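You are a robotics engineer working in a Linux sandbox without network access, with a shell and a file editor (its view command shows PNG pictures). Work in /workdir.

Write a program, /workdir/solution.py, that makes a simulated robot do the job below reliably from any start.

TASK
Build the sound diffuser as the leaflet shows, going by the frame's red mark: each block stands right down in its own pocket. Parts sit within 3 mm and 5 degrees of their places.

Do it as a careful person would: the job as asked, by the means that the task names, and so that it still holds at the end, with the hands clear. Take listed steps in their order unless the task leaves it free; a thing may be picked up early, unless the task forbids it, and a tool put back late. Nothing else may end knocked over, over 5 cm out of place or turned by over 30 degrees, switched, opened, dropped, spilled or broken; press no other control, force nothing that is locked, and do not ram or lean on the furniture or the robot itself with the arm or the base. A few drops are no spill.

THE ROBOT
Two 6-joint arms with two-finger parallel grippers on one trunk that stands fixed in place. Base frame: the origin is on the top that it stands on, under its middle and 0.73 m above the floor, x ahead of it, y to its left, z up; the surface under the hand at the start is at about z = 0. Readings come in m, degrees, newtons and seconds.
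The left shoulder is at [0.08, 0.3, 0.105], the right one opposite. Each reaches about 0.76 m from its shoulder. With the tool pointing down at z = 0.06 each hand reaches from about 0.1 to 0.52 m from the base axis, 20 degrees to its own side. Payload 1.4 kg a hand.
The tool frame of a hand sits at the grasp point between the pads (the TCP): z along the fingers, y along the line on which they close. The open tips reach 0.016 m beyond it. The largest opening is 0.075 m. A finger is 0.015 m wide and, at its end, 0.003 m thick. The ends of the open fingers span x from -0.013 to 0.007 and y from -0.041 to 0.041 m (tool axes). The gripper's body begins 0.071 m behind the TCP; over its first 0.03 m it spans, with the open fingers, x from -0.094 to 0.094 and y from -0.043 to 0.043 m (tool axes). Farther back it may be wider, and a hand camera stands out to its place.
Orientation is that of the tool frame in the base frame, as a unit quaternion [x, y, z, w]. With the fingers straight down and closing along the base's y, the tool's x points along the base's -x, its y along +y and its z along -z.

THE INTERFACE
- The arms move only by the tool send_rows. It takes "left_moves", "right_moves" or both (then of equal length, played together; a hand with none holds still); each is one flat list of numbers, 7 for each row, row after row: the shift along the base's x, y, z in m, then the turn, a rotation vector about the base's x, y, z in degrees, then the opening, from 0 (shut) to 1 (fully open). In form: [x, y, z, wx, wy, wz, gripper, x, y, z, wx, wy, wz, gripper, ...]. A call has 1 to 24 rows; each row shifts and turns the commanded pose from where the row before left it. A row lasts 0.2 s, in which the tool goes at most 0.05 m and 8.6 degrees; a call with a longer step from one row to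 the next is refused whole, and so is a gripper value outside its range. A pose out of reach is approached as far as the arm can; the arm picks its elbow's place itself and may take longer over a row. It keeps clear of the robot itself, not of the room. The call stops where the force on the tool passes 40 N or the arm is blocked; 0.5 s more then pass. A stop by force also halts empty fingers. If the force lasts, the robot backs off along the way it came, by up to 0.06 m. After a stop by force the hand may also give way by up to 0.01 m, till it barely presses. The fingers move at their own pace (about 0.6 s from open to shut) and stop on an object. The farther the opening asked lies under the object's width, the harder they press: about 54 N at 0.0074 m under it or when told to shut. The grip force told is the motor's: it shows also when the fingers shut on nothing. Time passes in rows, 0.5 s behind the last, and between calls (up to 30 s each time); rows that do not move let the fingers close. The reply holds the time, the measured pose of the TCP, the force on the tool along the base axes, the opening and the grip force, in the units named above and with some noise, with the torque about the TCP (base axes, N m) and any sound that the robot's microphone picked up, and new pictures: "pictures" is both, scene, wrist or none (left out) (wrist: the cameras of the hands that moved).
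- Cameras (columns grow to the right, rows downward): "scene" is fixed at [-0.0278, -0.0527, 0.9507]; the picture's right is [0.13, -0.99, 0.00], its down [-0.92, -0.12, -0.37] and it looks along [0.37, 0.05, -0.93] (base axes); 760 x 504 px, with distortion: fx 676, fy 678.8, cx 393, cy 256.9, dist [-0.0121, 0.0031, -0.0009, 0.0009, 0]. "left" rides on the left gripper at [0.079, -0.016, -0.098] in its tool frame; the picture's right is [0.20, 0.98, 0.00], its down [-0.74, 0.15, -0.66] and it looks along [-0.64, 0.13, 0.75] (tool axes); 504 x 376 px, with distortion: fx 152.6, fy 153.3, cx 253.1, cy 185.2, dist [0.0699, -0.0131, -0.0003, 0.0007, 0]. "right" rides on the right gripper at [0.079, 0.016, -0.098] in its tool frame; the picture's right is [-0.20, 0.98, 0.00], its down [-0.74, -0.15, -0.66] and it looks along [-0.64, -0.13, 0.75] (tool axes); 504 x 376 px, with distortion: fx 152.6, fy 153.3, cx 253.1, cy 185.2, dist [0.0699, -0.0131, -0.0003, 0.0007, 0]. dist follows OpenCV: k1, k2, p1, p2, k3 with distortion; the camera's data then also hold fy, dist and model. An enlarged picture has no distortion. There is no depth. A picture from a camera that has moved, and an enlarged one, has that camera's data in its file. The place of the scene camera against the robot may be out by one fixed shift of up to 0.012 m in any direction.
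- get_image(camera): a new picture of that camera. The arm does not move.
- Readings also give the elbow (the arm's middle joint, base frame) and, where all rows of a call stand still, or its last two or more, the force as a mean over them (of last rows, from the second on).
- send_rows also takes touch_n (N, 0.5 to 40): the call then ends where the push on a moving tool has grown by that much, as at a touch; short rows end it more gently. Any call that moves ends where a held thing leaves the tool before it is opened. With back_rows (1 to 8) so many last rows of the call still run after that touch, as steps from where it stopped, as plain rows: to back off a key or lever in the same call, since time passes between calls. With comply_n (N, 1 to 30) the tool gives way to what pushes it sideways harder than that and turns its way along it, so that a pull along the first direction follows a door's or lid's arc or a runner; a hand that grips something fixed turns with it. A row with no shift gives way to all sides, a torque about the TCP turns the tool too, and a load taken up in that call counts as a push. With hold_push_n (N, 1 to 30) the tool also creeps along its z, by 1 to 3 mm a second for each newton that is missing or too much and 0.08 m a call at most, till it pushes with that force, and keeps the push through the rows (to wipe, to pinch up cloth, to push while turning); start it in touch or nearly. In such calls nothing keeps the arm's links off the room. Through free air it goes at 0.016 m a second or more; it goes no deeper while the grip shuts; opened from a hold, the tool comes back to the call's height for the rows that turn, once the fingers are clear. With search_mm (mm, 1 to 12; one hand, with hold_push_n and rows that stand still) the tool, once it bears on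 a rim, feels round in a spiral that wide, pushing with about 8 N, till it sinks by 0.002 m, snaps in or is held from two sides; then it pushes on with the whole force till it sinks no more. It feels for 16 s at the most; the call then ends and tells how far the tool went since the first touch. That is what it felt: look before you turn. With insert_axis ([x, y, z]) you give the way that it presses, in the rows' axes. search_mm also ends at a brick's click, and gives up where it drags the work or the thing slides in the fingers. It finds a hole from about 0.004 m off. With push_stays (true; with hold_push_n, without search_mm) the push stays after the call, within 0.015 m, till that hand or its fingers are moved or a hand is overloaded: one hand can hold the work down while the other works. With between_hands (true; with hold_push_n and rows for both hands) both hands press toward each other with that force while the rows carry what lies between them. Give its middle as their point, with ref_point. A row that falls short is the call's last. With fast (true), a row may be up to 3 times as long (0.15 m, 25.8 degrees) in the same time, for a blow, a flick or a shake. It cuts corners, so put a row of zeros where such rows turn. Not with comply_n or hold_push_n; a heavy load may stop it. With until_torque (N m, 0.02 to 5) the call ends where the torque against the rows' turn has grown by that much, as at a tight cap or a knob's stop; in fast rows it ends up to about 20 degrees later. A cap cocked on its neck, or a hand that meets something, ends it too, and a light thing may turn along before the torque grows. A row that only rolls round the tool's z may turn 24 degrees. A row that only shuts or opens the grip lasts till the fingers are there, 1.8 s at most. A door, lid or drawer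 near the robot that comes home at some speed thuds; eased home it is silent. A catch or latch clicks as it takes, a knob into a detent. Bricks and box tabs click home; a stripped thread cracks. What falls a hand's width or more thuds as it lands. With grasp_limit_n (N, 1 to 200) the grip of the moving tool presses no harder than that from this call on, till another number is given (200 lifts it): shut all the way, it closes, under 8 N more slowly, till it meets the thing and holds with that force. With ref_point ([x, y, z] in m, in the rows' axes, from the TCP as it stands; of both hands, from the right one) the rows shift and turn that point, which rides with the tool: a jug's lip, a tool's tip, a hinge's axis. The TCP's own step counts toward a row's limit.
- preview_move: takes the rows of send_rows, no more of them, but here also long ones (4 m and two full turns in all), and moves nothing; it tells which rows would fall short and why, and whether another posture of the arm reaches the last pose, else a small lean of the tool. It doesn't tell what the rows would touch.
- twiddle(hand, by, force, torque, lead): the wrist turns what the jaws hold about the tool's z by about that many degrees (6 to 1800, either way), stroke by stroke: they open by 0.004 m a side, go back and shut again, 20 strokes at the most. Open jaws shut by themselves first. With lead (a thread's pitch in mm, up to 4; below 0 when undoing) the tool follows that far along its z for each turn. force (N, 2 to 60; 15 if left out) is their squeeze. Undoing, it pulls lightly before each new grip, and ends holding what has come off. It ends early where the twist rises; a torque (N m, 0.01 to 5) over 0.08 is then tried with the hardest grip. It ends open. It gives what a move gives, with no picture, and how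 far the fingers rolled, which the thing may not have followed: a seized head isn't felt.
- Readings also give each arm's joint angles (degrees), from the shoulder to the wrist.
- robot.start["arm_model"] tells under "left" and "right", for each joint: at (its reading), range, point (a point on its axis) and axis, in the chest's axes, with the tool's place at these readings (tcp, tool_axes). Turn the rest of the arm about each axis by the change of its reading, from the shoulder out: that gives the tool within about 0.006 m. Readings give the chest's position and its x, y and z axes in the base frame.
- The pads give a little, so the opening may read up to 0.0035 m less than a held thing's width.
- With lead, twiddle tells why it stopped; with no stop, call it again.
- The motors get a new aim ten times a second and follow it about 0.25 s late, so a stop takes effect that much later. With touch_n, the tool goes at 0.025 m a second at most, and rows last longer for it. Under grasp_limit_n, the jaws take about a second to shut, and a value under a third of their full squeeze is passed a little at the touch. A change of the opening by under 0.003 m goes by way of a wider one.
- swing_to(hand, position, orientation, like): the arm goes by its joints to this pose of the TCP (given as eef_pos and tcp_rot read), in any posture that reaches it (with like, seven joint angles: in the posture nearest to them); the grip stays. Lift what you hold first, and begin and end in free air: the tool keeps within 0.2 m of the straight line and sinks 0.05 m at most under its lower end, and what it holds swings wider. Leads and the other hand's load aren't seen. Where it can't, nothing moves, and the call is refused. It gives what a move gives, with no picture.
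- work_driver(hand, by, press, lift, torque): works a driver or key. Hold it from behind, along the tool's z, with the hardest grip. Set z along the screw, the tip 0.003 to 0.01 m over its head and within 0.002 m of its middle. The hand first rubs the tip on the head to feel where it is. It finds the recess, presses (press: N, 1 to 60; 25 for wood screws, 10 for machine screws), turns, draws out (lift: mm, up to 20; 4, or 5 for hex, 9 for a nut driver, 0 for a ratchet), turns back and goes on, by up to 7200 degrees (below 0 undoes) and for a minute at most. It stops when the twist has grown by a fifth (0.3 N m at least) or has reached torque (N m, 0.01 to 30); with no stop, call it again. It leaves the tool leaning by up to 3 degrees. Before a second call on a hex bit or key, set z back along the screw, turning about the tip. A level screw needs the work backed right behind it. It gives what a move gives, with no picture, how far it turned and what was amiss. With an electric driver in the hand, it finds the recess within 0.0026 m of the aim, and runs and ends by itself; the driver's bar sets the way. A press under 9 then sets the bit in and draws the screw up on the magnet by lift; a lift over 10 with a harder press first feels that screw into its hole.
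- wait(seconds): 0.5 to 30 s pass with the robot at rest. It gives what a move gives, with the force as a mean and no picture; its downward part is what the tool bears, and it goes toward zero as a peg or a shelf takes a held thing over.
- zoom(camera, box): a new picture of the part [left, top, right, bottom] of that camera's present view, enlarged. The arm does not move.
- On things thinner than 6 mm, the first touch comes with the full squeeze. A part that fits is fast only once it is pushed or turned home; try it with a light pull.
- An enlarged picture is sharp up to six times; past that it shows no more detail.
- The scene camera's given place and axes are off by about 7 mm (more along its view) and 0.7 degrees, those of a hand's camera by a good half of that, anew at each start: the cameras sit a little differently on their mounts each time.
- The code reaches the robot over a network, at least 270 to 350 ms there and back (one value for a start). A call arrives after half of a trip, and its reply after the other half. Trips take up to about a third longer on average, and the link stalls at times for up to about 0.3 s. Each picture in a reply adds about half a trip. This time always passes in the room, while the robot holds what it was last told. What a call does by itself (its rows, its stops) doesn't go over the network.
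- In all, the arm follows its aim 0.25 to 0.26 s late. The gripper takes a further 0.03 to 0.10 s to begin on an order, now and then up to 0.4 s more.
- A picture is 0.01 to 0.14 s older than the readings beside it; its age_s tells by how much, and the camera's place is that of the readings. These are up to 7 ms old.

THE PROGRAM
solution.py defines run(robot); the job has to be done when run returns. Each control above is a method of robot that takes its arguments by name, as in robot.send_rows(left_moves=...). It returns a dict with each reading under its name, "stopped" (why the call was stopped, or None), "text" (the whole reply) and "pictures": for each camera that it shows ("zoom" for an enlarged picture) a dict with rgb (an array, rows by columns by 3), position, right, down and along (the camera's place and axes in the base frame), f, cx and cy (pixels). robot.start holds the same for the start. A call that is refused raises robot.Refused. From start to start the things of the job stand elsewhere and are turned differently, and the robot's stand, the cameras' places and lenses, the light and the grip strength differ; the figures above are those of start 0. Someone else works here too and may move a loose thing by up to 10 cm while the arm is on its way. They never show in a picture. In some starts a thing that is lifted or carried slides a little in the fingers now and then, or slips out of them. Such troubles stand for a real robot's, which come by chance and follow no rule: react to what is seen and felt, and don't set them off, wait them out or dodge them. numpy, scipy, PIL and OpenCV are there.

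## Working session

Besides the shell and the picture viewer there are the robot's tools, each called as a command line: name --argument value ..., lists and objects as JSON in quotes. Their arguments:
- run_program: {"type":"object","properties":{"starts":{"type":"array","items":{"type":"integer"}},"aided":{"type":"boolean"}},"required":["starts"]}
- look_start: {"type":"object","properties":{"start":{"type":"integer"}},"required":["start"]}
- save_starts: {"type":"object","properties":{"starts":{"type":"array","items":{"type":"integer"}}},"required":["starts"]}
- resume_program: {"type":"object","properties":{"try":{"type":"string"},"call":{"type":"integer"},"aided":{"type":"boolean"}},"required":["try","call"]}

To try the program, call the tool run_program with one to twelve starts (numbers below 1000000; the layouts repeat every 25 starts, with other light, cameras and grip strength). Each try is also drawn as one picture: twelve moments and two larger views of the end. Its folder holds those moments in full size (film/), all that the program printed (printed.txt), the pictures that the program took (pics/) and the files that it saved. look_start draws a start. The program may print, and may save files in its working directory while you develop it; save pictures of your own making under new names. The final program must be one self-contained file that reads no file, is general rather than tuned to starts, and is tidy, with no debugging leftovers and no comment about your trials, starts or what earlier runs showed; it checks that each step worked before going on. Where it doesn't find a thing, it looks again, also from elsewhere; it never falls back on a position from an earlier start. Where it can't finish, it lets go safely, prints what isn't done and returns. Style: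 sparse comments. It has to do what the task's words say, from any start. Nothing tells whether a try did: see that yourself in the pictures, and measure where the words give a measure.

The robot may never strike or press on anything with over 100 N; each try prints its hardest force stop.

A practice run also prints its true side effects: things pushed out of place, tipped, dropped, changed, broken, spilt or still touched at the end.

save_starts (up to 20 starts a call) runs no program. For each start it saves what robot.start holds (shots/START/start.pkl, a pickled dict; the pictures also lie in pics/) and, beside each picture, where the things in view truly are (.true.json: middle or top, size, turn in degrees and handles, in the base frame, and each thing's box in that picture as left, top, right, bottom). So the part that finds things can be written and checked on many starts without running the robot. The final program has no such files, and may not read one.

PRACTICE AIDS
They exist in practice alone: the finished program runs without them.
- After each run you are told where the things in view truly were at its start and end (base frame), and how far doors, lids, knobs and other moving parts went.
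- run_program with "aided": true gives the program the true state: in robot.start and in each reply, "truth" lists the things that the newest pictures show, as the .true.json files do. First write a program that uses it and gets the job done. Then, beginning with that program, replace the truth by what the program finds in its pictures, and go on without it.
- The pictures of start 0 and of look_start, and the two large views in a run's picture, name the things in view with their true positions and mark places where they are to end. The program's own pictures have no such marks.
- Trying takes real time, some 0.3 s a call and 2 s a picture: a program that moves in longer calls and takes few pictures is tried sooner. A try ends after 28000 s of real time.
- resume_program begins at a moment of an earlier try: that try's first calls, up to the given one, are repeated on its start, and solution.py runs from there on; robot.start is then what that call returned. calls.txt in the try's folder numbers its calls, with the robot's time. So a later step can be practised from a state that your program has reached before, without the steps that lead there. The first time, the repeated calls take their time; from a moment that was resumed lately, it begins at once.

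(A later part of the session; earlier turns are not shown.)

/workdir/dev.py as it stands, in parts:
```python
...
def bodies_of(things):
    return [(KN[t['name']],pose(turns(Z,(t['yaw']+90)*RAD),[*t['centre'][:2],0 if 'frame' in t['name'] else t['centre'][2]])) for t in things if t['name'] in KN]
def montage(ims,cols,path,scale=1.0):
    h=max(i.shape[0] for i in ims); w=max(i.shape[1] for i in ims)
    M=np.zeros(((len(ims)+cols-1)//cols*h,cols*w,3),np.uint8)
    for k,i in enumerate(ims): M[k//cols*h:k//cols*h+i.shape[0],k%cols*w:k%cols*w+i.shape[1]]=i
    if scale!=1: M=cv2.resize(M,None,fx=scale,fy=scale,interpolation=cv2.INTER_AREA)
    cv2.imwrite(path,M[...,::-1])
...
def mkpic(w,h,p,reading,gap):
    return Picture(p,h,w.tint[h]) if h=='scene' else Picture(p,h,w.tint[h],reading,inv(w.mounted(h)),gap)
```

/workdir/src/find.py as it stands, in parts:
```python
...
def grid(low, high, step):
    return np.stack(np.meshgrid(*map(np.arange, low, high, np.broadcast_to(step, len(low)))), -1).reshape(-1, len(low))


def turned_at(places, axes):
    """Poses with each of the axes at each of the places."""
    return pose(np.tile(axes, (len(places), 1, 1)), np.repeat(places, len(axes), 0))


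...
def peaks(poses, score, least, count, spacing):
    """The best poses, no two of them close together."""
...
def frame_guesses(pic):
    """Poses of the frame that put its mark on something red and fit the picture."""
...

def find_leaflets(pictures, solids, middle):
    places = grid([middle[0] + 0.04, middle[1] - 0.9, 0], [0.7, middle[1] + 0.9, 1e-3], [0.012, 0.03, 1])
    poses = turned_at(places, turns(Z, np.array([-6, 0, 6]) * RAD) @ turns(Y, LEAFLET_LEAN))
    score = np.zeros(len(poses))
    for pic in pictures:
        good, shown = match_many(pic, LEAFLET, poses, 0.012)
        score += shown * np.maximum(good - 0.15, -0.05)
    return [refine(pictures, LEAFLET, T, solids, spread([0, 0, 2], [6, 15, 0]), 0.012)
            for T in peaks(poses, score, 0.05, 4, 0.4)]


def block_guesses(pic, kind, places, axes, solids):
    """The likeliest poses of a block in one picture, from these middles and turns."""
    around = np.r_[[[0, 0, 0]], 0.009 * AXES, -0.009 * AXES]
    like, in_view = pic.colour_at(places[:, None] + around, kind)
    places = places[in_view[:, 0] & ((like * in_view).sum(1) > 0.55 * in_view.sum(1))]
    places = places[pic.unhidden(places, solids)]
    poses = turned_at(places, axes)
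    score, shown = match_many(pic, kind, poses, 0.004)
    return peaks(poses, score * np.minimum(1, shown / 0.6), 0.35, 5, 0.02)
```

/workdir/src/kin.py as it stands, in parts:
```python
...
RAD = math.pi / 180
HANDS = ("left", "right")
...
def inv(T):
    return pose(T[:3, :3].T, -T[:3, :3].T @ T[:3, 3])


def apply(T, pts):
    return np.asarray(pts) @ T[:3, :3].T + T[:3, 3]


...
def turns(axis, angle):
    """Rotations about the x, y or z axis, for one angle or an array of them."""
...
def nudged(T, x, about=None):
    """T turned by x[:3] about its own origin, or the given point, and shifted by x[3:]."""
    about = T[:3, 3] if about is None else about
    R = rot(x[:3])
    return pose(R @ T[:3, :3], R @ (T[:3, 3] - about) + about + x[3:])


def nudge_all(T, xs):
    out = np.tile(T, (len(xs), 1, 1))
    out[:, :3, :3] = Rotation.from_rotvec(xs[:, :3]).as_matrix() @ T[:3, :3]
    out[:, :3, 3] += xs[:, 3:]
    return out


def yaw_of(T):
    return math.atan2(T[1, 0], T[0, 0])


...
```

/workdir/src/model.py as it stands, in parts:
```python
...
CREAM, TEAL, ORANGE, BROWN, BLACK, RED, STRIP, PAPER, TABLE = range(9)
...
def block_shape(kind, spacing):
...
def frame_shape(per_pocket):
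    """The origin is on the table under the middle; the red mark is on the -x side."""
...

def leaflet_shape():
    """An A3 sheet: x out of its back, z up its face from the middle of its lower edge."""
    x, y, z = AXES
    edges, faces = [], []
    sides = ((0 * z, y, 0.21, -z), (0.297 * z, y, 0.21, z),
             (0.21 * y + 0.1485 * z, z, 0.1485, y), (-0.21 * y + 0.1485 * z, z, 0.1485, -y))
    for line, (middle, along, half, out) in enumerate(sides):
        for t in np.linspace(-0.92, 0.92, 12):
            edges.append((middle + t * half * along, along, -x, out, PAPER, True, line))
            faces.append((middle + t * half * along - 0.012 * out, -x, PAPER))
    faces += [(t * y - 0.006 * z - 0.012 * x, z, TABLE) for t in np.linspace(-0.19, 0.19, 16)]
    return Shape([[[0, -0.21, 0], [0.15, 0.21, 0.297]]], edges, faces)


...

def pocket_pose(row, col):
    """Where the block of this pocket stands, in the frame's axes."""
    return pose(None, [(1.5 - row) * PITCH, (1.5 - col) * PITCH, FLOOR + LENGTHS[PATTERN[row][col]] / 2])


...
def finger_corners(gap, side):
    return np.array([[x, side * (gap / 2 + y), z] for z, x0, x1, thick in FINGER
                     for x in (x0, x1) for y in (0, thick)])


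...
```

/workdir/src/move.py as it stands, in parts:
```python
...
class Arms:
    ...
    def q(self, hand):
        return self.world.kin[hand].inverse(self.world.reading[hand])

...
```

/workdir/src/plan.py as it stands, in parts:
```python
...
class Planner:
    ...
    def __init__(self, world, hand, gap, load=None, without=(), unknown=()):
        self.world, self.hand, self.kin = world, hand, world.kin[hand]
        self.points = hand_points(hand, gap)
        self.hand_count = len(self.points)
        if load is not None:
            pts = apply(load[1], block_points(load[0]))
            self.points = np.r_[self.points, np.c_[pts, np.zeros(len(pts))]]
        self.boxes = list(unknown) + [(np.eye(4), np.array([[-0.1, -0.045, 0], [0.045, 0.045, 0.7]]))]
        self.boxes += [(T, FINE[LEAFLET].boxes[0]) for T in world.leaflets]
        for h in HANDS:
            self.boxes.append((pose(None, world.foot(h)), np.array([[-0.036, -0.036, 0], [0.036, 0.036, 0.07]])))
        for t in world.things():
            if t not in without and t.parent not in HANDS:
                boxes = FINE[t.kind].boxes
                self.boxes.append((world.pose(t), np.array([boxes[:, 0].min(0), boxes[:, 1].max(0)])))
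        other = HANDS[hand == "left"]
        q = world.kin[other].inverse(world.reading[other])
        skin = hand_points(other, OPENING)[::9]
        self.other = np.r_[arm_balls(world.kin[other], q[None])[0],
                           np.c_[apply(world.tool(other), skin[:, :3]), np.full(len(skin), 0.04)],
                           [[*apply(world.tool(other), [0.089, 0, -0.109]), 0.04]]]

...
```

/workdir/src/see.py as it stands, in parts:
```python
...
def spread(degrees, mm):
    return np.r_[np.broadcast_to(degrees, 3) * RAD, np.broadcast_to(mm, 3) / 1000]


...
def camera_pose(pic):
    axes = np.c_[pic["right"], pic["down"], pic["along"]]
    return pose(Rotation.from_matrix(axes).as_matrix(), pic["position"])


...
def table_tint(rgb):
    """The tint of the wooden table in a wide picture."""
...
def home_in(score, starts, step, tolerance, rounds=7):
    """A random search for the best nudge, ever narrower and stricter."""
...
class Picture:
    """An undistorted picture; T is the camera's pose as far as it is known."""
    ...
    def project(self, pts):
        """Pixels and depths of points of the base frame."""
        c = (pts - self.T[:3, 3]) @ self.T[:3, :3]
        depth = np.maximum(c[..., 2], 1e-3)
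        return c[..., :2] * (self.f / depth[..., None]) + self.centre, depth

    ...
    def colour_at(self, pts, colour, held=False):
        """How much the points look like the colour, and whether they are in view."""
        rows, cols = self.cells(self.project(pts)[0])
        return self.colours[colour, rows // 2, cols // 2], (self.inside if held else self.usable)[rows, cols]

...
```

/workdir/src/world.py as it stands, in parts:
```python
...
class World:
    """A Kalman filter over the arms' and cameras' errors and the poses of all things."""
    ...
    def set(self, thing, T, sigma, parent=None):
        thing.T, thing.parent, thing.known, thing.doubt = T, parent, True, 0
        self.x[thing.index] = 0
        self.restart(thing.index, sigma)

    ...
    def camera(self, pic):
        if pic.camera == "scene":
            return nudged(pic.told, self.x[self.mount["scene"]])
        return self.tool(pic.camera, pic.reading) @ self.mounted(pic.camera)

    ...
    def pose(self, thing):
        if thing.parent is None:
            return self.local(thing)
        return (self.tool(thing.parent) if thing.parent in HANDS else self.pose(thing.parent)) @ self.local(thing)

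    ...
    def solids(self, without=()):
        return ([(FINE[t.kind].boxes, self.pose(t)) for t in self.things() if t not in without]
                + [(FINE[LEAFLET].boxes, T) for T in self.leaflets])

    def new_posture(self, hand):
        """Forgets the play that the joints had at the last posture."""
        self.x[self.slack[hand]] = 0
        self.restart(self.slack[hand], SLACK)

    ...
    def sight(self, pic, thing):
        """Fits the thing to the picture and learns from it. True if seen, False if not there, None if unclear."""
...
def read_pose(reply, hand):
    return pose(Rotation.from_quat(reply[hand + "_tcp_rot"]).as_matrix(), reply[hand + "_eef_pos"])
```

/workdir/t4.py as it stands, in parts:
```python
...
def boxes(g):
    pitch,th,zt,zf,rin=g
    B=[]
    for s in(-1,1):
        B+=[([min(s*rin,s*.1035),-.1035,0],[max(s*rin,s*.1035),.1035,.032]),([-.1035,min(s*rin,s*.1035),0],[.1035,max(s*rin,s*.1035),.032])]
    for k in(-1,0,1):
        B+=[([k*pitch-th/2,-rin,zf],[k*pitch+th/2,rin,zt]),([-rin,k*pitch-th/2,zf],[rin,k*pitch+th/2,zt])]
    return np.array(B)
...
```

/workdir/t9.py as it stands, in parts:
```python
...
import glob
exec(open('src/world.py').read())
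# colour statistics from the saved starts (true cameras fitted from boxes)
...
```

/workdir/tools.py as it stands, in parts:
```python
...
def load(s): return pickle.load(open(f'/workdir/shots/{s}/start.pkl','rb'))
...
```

View /workdir/tmp/s18.png

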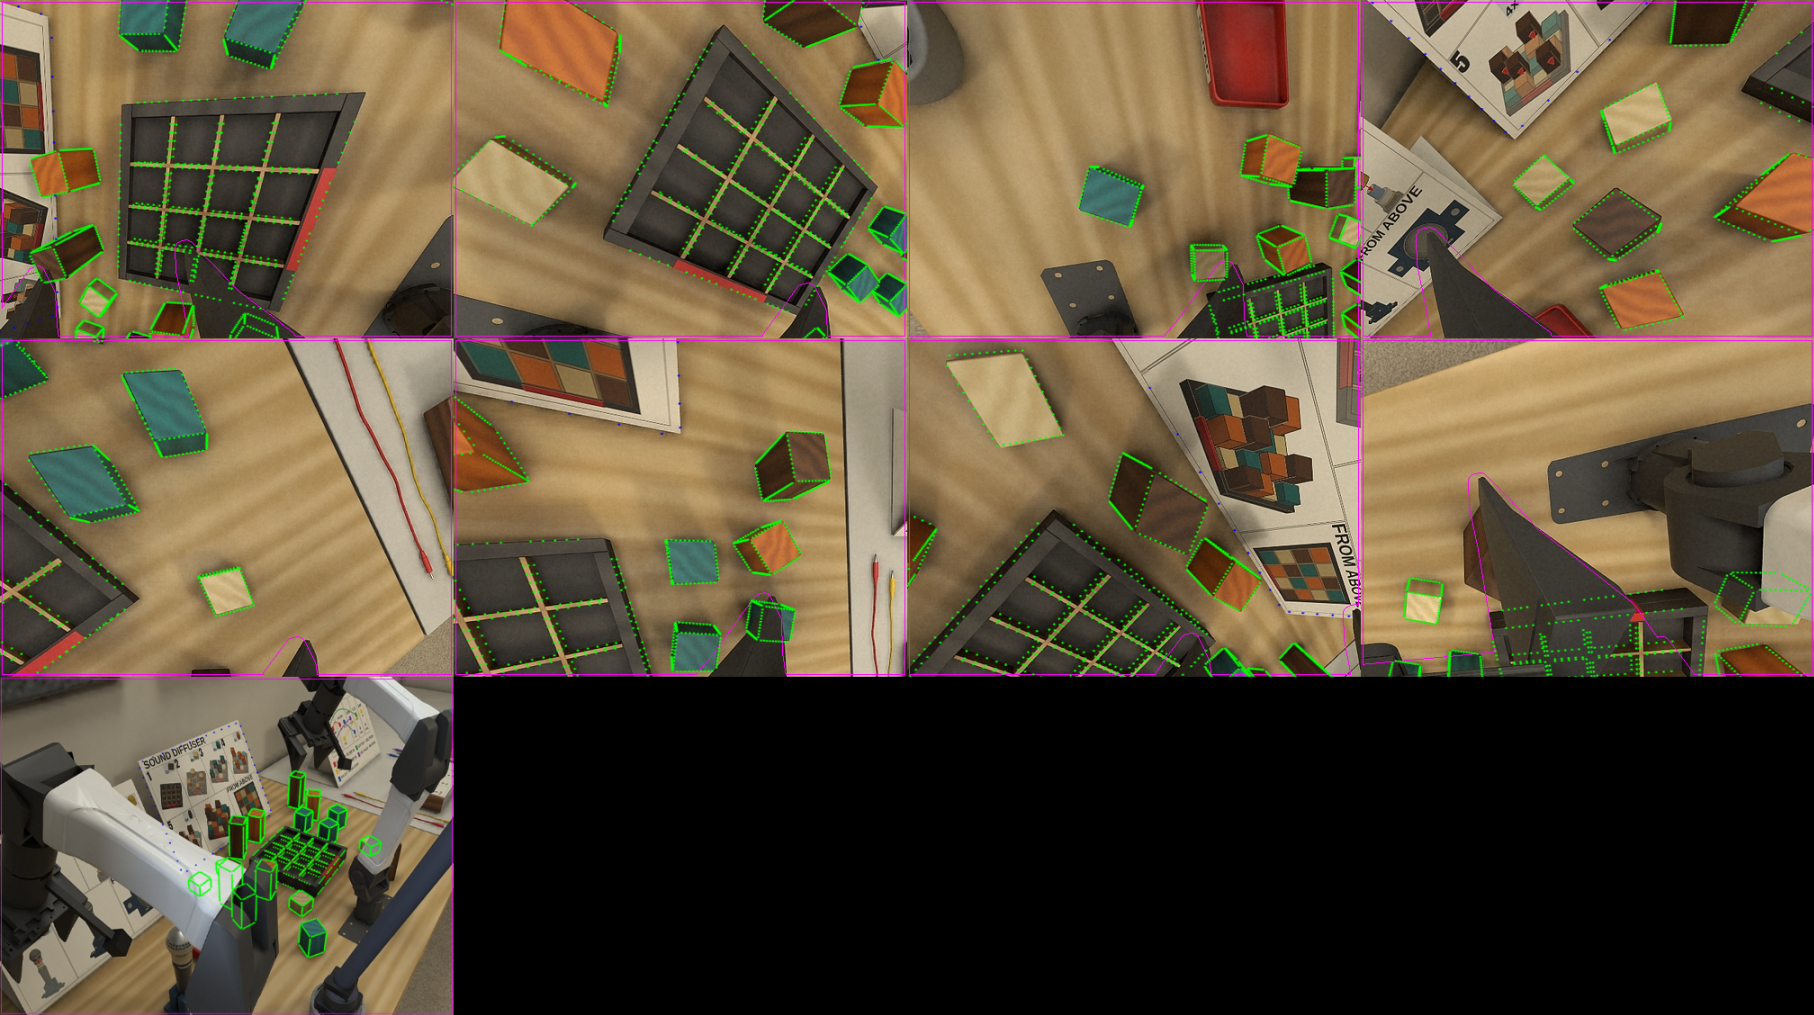

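```bash
cd /workdir && python - <<'E'
s=open('src/model.py').read()
a=s.index('def leaflet_shape'); b=s.index('def pocket_pose')
s=s[:a]+'''FRAME = 4
FINE = [block_shape(k, 0.004) for k in range(4)] + [frame_shape(5)]
COARSE = [block_shape(k, 0.012) for k in range(4)] + [frame_shape(2)]
# A leaflet and its stand: x out of its back, z up its face from the middle of its lower edge.
LEAFLET, LEAFLET_LEAN = np.array([[0, -0.21, 0], [0.15, 0.21, 0.297]]), 30 * RAD


'''+s[b:]
open('src/model.py','w').write(s)
s=open('src/world.py').read()
s=s.replace("(FINE[LEAFLET].boxes, T)","(LEAFLET[None], T)")
open('src/world.py','w').write(s)
s=open('src/plan.py').read()
s=s.replace("FINE[LEAFLET].boxes[0]","LEAFLET")
open('src/plan.py','w').write(s)
s=open('src/find.py').read()
a=s.index('def find_leaflets'); b=s.index('def block_guesses')
s=s[:a]+'''def find_leaflets(pictures, middle):
    """Sheets that lean back behind the frame: paper inside their lower and side edges, none outside."""
    lower, sides = grid([-0.19], [0.2], 0.038)[:, 0], grid([0.02], [0.2], 0.035)[:, 0]
    points = []
    for sign, d in ((1, 0.004), (1, 0.012), (1, 0.03), (-1, -0.004), (-1, -0.012), (-1, -0.03)):
        points += [(min(d, 0) * 0.9, y, max(d, d / 2), sign) for y in lower]
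        points += [(0, side * (0.21 - d), z, sign) for z in sides for side in (1, -1)]
    points = np.array(points)

    def score(poses):
        pts, total = points[:, :3] @ poses[:, :3, :3].transpose(0, 2, 1) + poses[:, None, :3, 3], 0
        for pic in pictures:
            paper, in_view = pic.colour_at(pts, PAPER)
            table = pic.colour_at(pts, TABLE)[0]
            total += (in_view * np.where(points[:, 3] > 0, paper - 2 * table, table / 2 - paper)).mean(1)
        return total

    places = grid([middle[0] + 0.05, middle[1] - 0.8, 0], [0.7, middle[1] + 0.8, 1e-3], [0.008, 0.016, 1])
    poses = turned_at(places, turns(Y, np.array([LEAFLET_LEAN])))
    step, found = spread([0, 0, 1.5], [5, 10, 0]), []
    for T in peaks(poses, score(poses), 0.03, 4, 0.42):
        T = nudged(T, home_in(lambda xs, _: score(nudge_all(T, xs)), np.zeros((8, 6)), step, 0))
        found.append((score(T[None])[0], T))
    return found


'''+s[b:]
open('src/find.py','w').write(s)
E
cat > t13.py <<'E'
exec(open('dev.py').read())
for n in sys.argv[1:]:
    st,LOG,tr=pickle.load(open(f'runs/007_start{n}/log.pkl','rb')); B=bodies_of(tr)
    w=World(st); t0=time.time()
    pics=[mkpic(w,*l) for l in LOG[1:]]
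    for p in pics:
        w.new_posture(p.camera)
        p.T=w.camera(p)
        if not w.frame.known:
            g=frame_guesses(p)
            if g: w.set(w.frame,g[0],spread([.1,.1,8],[30,30,.3]))
        if w.frame.known: w.sight(p,w.frame)
    for h in HANDS:
        w.new_posture(h)
        if any(p.camera==h for p in pics): pics.append(mkpic(w,h,st['pictures'][h],read_pose(st,h),.075))
    for p in pics: p.T=w.camera(p)
    t1=time.time(); mid=w.pose(w.frame)[:3,3]
    L=find_leaflets(pics,mid)
    print(n,mid,'leaflets',[(round(float(s),2),T[:2,3].round(3).tolist(),round(yaw_of(T)/RAD,1)) for s,T in L],round(time.time()-t1,1))
    ims=[]
    for p in pics[-2:]:
        im=p.rgb.copy()
        for s,T in L:
            c=np.array([[0,-.21,.297],[0,-.21,0],[0,.21,0],[0,.21,.297]]); pts=np.concatenate([np.linspace(c[i],c[i+1],60) for i in range(3)])
            px,d=p.project(apply(T,pts))
            for u in px[(d>.02)&(abs(px).max(1)<1e3)]: cv2.circle(im,(int(u[0]),int(u[1])),1,(0,0,255),-1)
        ims.append(im)
    ALL=globals().setdefault('ALL',[]); ALL+=ims
montage(ALL,4,'tmp/a.png',.8)
E
python t13.py 0 3 12 20 18 7 34 40
```

```text
0 [0.282 0.035 0.   ] leaflets [(1.28, [0.527, 0.051], -0.8), (0.66, [0.466, 0.554], 0.1), (0.09, [0.475, -0.763], 0.9)] 1.2
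3 [0.366 0.027 0.   ] leaflets [(1.4, [0.515, 0.016], 0.7), (0.52, [0.462, 0.541], -0.9), (0.12, [0.514, -0.785], -2.7)] 1.0
12 [ 0.235 -0.033  0.   ] leaflets [(1.14, [0.444, -0.029], 0.1), (0.54, [0.417, 0.494], -2.1), (0.15, [0.359, -0.61], 3.1)] 1.3
20 [ 0.288 -0.369  0.   ] leaflets [(1.01, [0.517, -0.375], 1.2), (0.37, [0.468, 0.147], -0.2), (0.09, [0.39, -1.196], -0.3)] 0.9
18 [ 0.304 -0.373  0.   ] leaflets [(0.88, [0.525, -0.344], -1.4), (0.32, [0.461, 0.149], 0.2), (0.11, [0.39, -1.173], -1.4)] 0.8
7 [0.329 0.031 0.   ] leaflets [(1.56, [0.512, 0.047], -1.0), (0.47, [0.452, 0.542], 0.2), (0.1, [0.518, -0.769], -1.4)] 1.0
34 [0.349 0.031 0.   ] leaflets [(1.59, [0.51, -0.026], 1.2), (0.42, [0.452, 0.548], -0.1), (0.12, [0.477, -0.721], 0.3)] 1.0
40 [0.347 0.044 0.   ] leaflets [(1.51, [0.531, 0.04], -2.8), (0.68, [0.476, 0.549], -0.5), (0.09, [0.519, -0.757], -0.0)] 1.0
```

View /workdir/tmp/a.png

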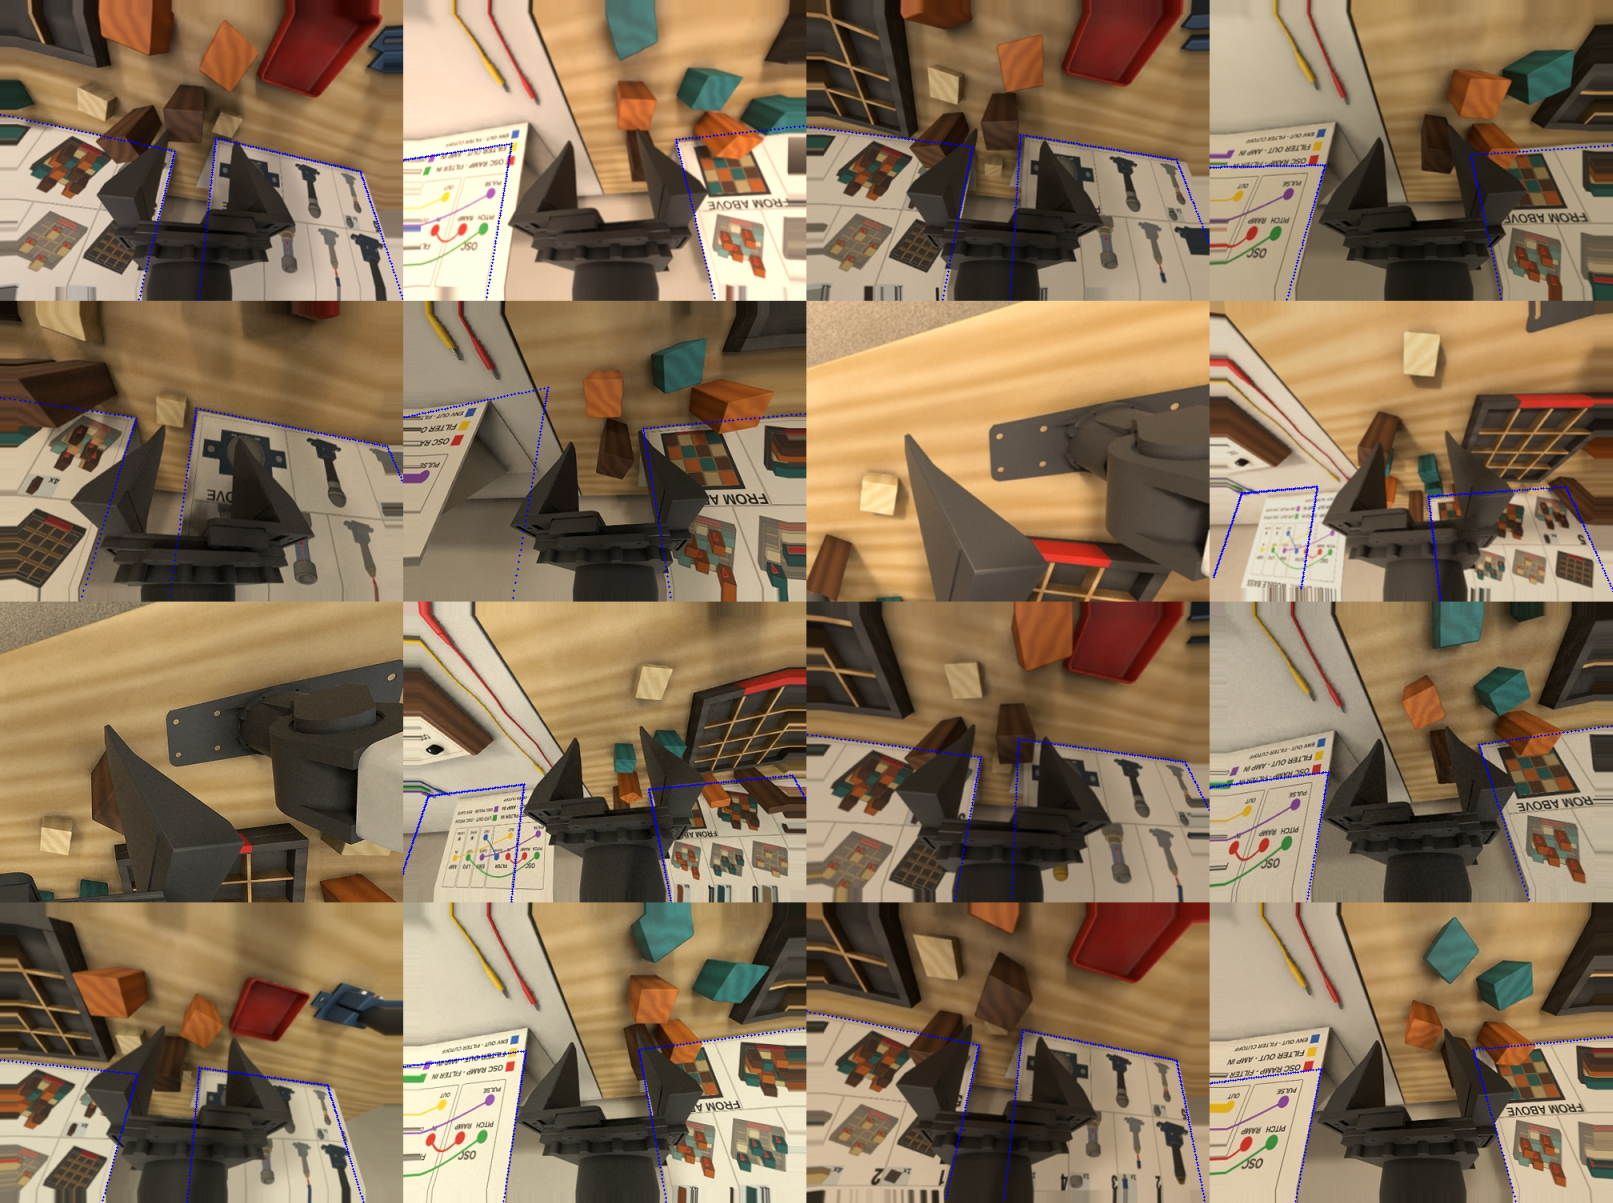

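```bash
cd /workdir && cat > t14.py <<'E'
exec(open('dev.py').read())
ims=[]
for n in (20,18,12,0):
    st,LOG,tr=pickle.load(open(f'runs/007_start{n}/log.pkl','rb'))
    w=World(st)
    pics=[mkpic(w,*l) for l in LOG[1:]]
    for p in pics:
        w.new_posture(p.camera); p.T=w.camera(p)
        if not w.frame.known:
            g=frame_guesses(p)
            if g: w.set(w.frame,g[0],spread([.1,.1,8],[30,30,.3]))
        if w.frame.known: w.sight(p,w.frame)
    for h in HANDS: print(n,h,w.x[w.mount[h]]/spread(1,1),np.sqrt(np.diag(w.P))[w.mount[h]]/spread(1,1))
    c=0
    for p in pics[::-1]:
        p.T=np.eye(4); tool=inv(w.eye[p.camera])
        for s in (1,-1):
            C=finger_corners(.075,s); px=p.project(apply(tool,C))[0]; u=px[:4].mean(0).astype(int)
            if 45<u[0]<459 and 15<u[1]<300 and c<3:
                c+=1; z=5; o=u-[45,15]; im=cv2.resize(p.rgb[o[1]:o[1]+90,o[0]:o[0]+90],None,fx=z,fy=z,interpolation=cv2.INTER_CUBIC)
                im=(255*(im/255)**.6).astype('u1'); q=((px-o+.5)*z-.5).astype(int).reshape(-1,4,2)
                for k in range(4): cv2.polylines(im,[q[:,k].copy()],False,[(255,0,0),(255,255,0),(0,255,0),(0,255,255)][k],1)
                ims.append(im)
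montage(ims[:8],4,'tmp/a.png')
E
python t14.py
```

```text
20 left [0. 0. 0. 0. 0. 0.] [0.45 0.45 0.45 3.   3.   5.  ]
20 right [ 0.074 -0.101 -0.062  1.035 -2.349 -5.033] [0.16  0.294 0.338 1.192 1.765 2.035]
18 left [0. 0. 0. 0. 0. 0.] [0.45 0.45 0.45 3.   3.   5.  ]
18 right [-0.056 -0.164  0.111 -2.775  3.378 -8.854] [0.177 0.301 0.344 1.226 1.78  2.071]
12 left [ 0.154  0.065  0.122 -0.138  3.953  6.402] [0.199 0.309 0.355 1.324 1.769 2.888]
12 right [-0.11  -0.032 -0.271  0.194 -1.009 -3.214] [0.334 0.364 0.384 1.739 1.984 2.15 ]
0 left [-0.067  0.009 -0.16   0.228 -1.251 -3.693] [0.166 0.296 0.342 1.173 1.407 1.918]
0 right [ 0.412  0.014 -0.19   2.169 -1.652 -3.858] [0.204 0.332 0.37  1.368 1.55  3.381]
```

View /workdir/tmp/a.png

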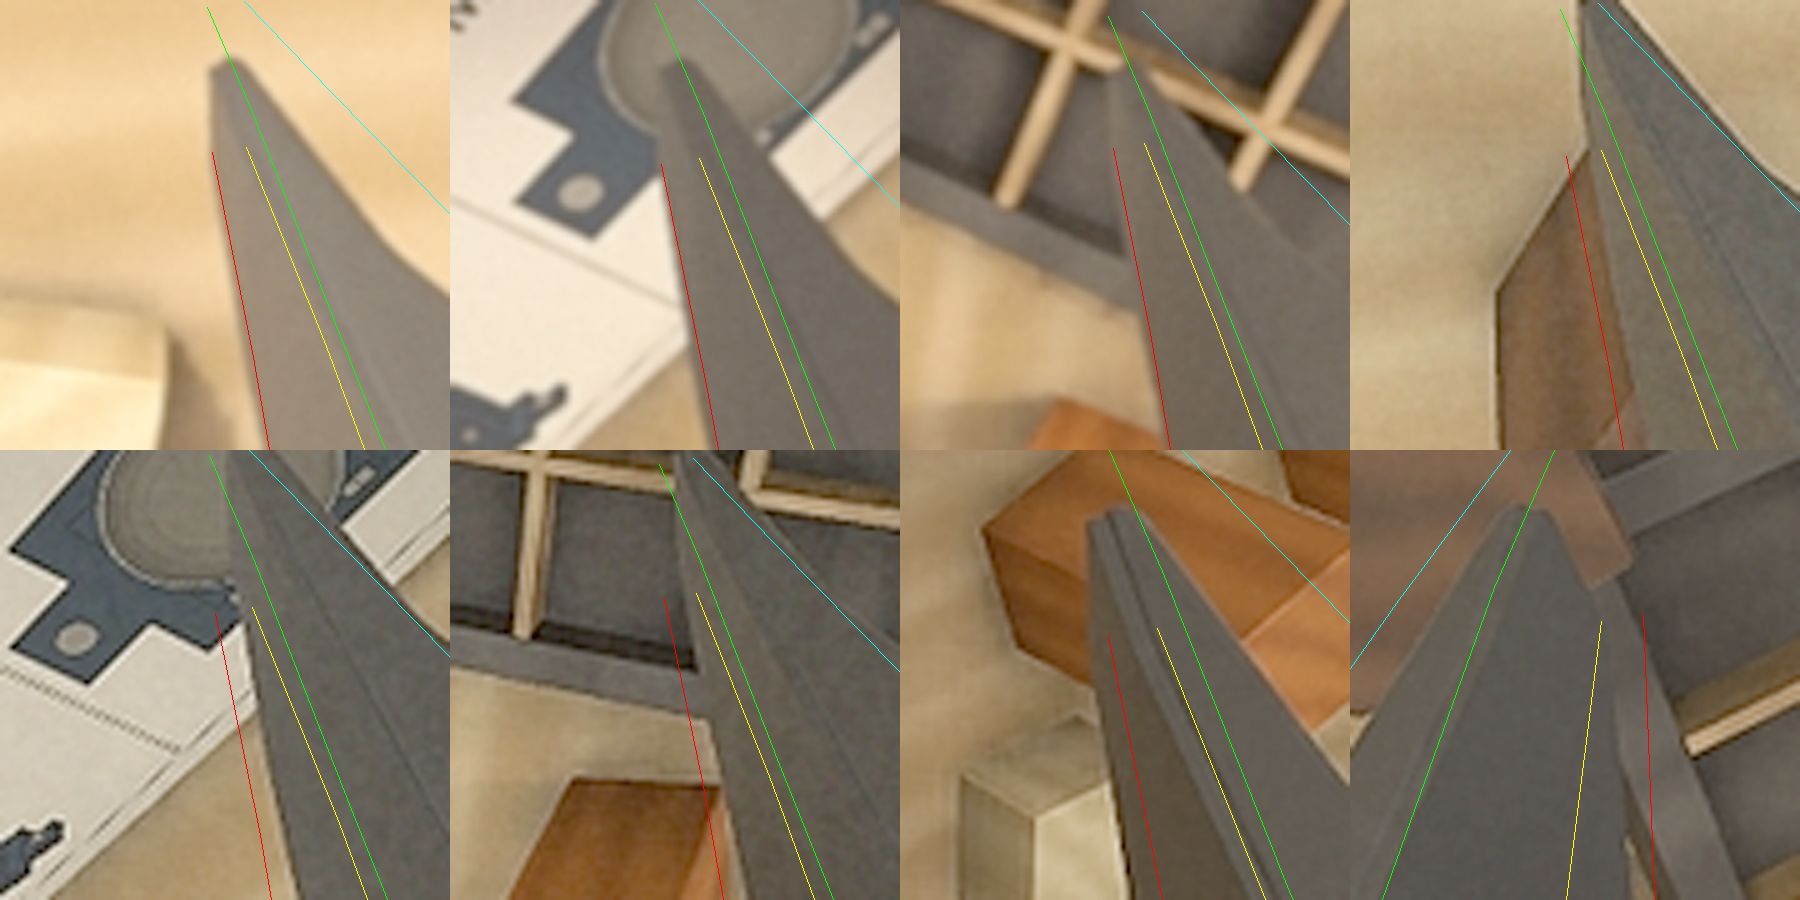

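```bash
cd /workdir && cat > t15.py <<'E'
exec(open('dev.py').read())
from scipy.optimize import least_squares
from scipy.sparse import lil_matrix
D=[]
for n in range(33):
    st=pickle.load(open(f'shots/{n}/start.pkl','rb'))
    for h in HANDS:
        p=st['pictures'][h]; eye=inv(read_pose(st,h))@camera_pose(p)
        P=Picture(p,h,table_tint(p['rgb'])); D.append((P,eye,st[h+'_finger_gap']))
print('told mounts sd',np.std([d[1][:3,3] for d in D[::2]],0)*1000, 'gaps',np.ptp([d[2] for d in D]))
ZS=np.array([.016,.008,0,-.01,-.02,-.03])
def lines(m,s):
    x0,t=m[:6],m[6:12]; x1=np.r_[m[12],m[13],m[14],m[14],m[14],m[14]]
    return np.c_[x0,np.full(6,s*.0375),ZS],np.c_[x1,s*(.0375+t),ZS]
def samples(m):
    A=[];B=[];S=[]
    for s in(1,-1):
        i,o=lines(m,s)
        for L,sg in((i,-s),(o,s)):
            for k in range(5):
                for u in(.17,.5,.83): A.append(L[k]+u*(L[k+1]-L[k]));B.append(L[k+1]-L[k]);S.append([0,sg,0])
        A.append(o[0]-[0,s*m[6]/2,0]);B.append([0,.003,0]);S.append([0,0,1])
    return np.array(A),np.array(B),np.array(S,float)
def proj(d,x,pts):
    d[0].T=d[1]@nudged(np.eye(4),x); return d[0].project(pts)[0]
m=np.array([-.004,-.011,-.018,-.027,-.037,-.048, .003,.004,.0055,.008,.011,.014, .003,.004,.005]); m0=m.copy()
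XS=np.zeros((len(D),6)); sig=spread(.45,[3,3,5])
for it,reach in enumerate((8,6,4,3,2,2)):
    A,B,S=samples(m); OBS=[]
    for d,x in zip(D,XS):
        u=proj(d,x,A); t=proj(d,x,A+B*.01)-u; t/=np.linalg.norm(t,axis=1)[:,None]; nn=t[:,::-1]*[1,-1]
        nn*=np.sign(((proj(d,x,A+S*.001)-u)*nn).sum(1))[:,None]
        st=np.arange(-reach-1,reach+1.1,.25); pr=cv2.remap(d[0].linear.mean(2),(u[:,None]+nn[:,None]*st[:,None]).astype('f4'),None,cv2.INTER_CUBIC)
        g=pr[:,4:]-pr[:,:-4]; rel=g/(pr[:,4:]+pr[:,:-4]+.02); k0=rel.argmax(1)
        g=np.where(abs(np.arange(g.shape[1])-k0[:,None])<6,g,0); k=g.argmax(1)
        OBS.append((u+nn*st[2:-2][k][:,None],nn,(rel.max(1)>.12)*1.))
    def res(v):
        A=samples(v[:15])[0]; o=[]
        for d,x,(u,nn,w) in zip(D,v[15:].reshape(-1,6),OBS): o+=[((proj(d,x,A)-u)*nn).sum(1)*w/.5,x/sig]
        return np.r_[np.concatenate(o),(v[:15]-m0)/.004]
    N=len(A)+6; J=lil_matrix((N*len(D)+15,15+6*len(D)),dtype=int); J[:,:15]=1
    for i in range(len(D)): J[N*i:N*i+N,15+6*i:21+6*i]=1
    r=least_squares(res,np.r_[m,XS.ravel()],jac_sparsity=J,loss='cauchy' if it>1 else 'soft_l1',x_scale=.001,max_nfev=15); m=r.x[:15]; XS=r.x[15:].reshape(-1,6)
    print(it,np.median(abs(r.fun[r.fun!=0]))*.5,(m*1000).round(1))
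print('mean',XS.mean(0)/spread(1,1),'sd',XS.std(0)/spread(1,1)); print(XS[::2].mean(0)/spread(1,1),XS[1::2].mean(0)/spread(1,1))
for n,h in((20,1),(18,1),(12,0),(12,1),(0,0),(0,1)): print(n,h,XS[2*n+h]/spread(1,1))
ims=[]
for i in (0,1,24,25,37,41):
    d=D[i]; u=proj(d,XS[i],samples(m)[0]); z=4; im=cv2.resize(d[0].rgb[150:250,170:335],None,fx=z,fy=z,interpolation=cv2.INTER_CUBIC)
    for q in ((u-[170,150]+.5)*z-.5).astype(int): cv2.circle(im,tuple(map(int,q)),1,(0,255,0),-1)
    ims.append(im)
montage(ims,3,'tmp/a.png',.9)
E
time python t15.py
```

```text
told mounts sd [0.338 0.432 0.351] gaps 0.0003000000000000086
0 0.25083891629888466 [ -9.  -16.8 -23.7 -30.8 -36.2 -42.8   2.5   4.3   4.8   6.8  10.7  14.5   6.4   6.1   7.3]
1 0.2149770460915066 [ -8.5 -16.1 -22.4 -28.7 -35.3 -42.1   2.1   4.6   4.5   6.3  10.2  14.6   6.9   5.6   7.4]
2 0.2148517225803447 [ -8.6 -16.  -22.1 -28.5 -35.1 -42.1   1.9   4.5   4.5   6.2  10.1  14.4   7.    5.7   7.5]
3 0.2312998290401668 [ -8.5 -16.  -22.1 -28.4 -35.1 -42.1   1.9   4.4   4.4   6.2  10.1  14.5   7.    5.8   7.5]
4 0.23285040459420844 [ -8.5 -16.  -22.1 -28.4 -35.1 -42.1   1.9   4.3   4.4   6.2  10.1  14.5   7.    5.9   7.4]
5 0.23136511269721294 [ -8.6 -16.  -22.  -28.3 -35.1 -42.1   1.9   4.2   4.5   6.2  10.2  14.5   7.    6.    7.4]
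mean [ 0.119  0.843  0.024 -1.452 -0.406  2.271] sd [1.096 2.608 0.76  6.544 3.294 5.518]
[ 0.211  0.112 -0.342  0.484  0.045  1.007] [ 0.027  1.574  0.391 -3.387 -0.856  3.535]
20 1 [ 3.554  0.709  0.029 -2.506  2.926 -0.944]
18 1 [ 0.123 -0.219  0.38  -2.257  1.559 -3.602]
12 0 [ 0.318  0.208 -0.243 -0.591 -1.386 14.549]
12 1 [ 0.366  0.148  0.04   1.046 -4.617  2.585]
0 0 [ 0.363  0.18  -0.26  -0.6   -3.142  0.42 ]
0 1 [-0.805  0.013 -0.971  0.514 -8.347  9.518]
real	0m11.380s
user	0m14.629s
sys	0m0.757s
```

View /workdir/tmp/a.png

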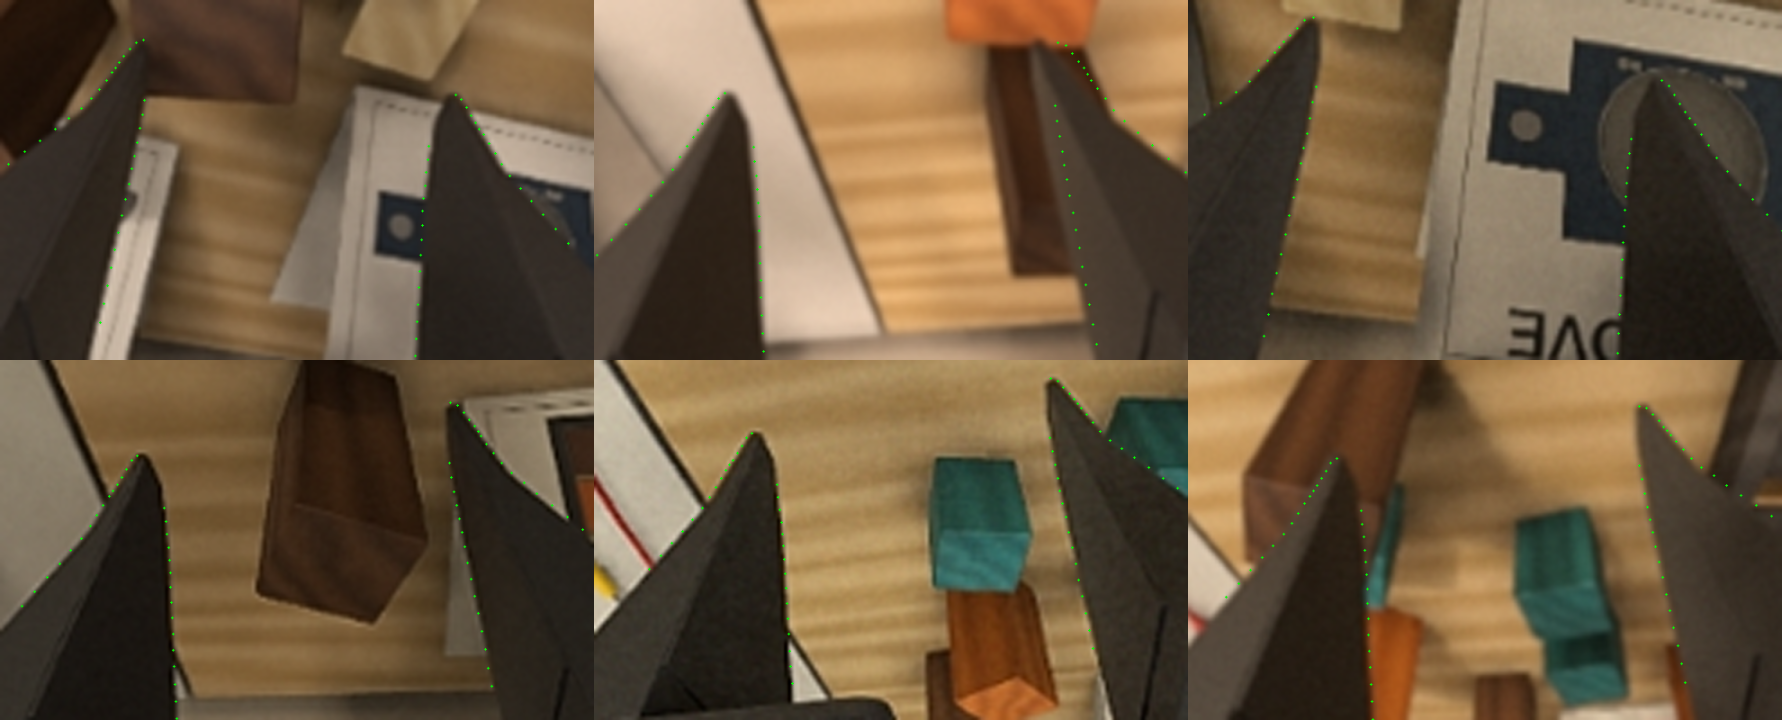

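```bash
cd /workdir && python - <<'E'
s=open('t15.py').read()
a=s.index('    def res(v):'); b=s.index("print('mean'")
s=s[:a]+'''    for inner in range(3):
        A=samples(m)[0]; W=[]
        for d,x,(u,nn,w) in zip(D,XS,OBS):
            e=((proj(d,x,A)-u)*nn).sum(1); W.append(w/(1+(e/(.25*reach))**2))
        good=np.array([w.mean() for w in W])>(.72 if it>1 else 0)
        def res(v):
            A=samples(v[:15])[0]; o=[]
            for d,x,(u,nn,_),w,g in zip(D,v[15:].reshape(-1,6),OBS,W,good): o+=[((proj(d,x,A)-u)*nn).sum(1)*w/(.7 if g else 1e3),x/sig]
            return np.r_[np.concatenate(o),(v[:15]-m0)/.006]
        N=len(A)+6; J=lil_matrix((N*len(D)+15,15+6*len(D)),dtype=int); J[:,:15]=1
        for i in range(len(D)): J[N*i:N*i+N,15+6*i:21+6*i]=1
        r=least_squares(res,np.r_[m,XS.ravel()],jac_sparsity=J,x_scale=.001,max_nfev=12); m=r.x[:15]; XS=r.x[15:].reshape(-1,6)
    print(it,good.sum(),(m*1000).round(1))
G=XS[good]/spread(1,1); print('mean',G.mean(0),'sd',G.std(0)); print(np.sort(G[:,5]).round(0))
for n in (0,3,12,20,18,7):
    st,LOG,tr=pickle.load(open(f'runs/007_start{n}/log.pkl','rb')); w=World(st)
    for l in LOG[1:]:
        p=mkpic(w,*l); w.new_posture(p.camera); p.T=w.camera(p)
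        if not w.frame.known:
            g=frame_guesses(p)
            if g: w.set(w.frame,g[0],spread([.1,.1,8],[30,30,.3]))
        if w.frame.known: w.sight(p,w.frame)
    for k,h in enumerate(HANDS):
        if good[2*n+k] and w.x[w.mount[h]].any(): print(n,h,'ekf',w.x[w.mount[h]][3:]*1000,'finger',XS[2*n+k][3:]*1000)
'''
s=s.replace("m=np.array([-.004,-.011,-.018,-.027,-.037,-.048, .003,.004,.0055,.008,.011,.014, .003,.004,.005])","m=np.array([-8.6,-16,-22,-28.3,-35.1,-42.1,1.9,4.2,4.5,6.2,10.2,14.5,7,6,7.4])/1000").replace("(8,6,4,3,2,2)","(7,5,4,3,2,2)")
open('t15.py','w').write(s)
E
time python t15.py
```

```text
told mounts sd [0.338 0.432 0.351] gaps 0.0003000000000000086
0 66 [ -7.2 -14.6 -20.8 -27.5 -34.  -41.1   2.3   3.8   4.5   6.4  10.2  14.4   6.5   6.6   7.5]
1 66 [ -7.  -14.3 -20.6 -27.3 -33.9 -41.    2.2   3.7   4.5   6.2   9.9  14.3   6.8   6.6   7.5]
2 39 [ -7.  -14.4 -20.8 -27.3 -33.8 -41.1   2.1   3.8   4.5   6.2  10.   14.4   6.9   6.7   7.5]
3 29 [ -6.8 -14.2 -20.7 -27.1 -33.7 -41.2   2.    3.8   4.6   6.3  10.2  14.5   7.3   6.9   7.7]
4 20 [ -7.1 -14.5 -21.1 -27.5 -34.2 -41.8   2.    4.    4.8   6.6  10.6  14.8   7.1   6.5   7.2]
5 19 [ -7.9 -15.  -21.7 -28.  -34.7 -42.6   2.    3.8   5.    6.7  10.8  15.    6.8   6.3   6.7]
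mean [0.029 0.025 0.011 0.279 0.017 0.14 ] sd [0.133 0.163 0.216 2.218 2.28  3.551]
[-9. -5. -4. -3. -3. -1. -1.  0.  1.  1.  2.  2.  2.  2.  2.  2.  4.  5.  6.]
12 right ekf [ 0.064 -1.6   -2.575] finger [ 1.33  -4.48   1.916]
18 right ekf [-2.685  3.452 -8.703] finger [-2.526  1.749 -4.192]
real	0m24.225s
user	0m27.919s
sys	0m1.078s
```

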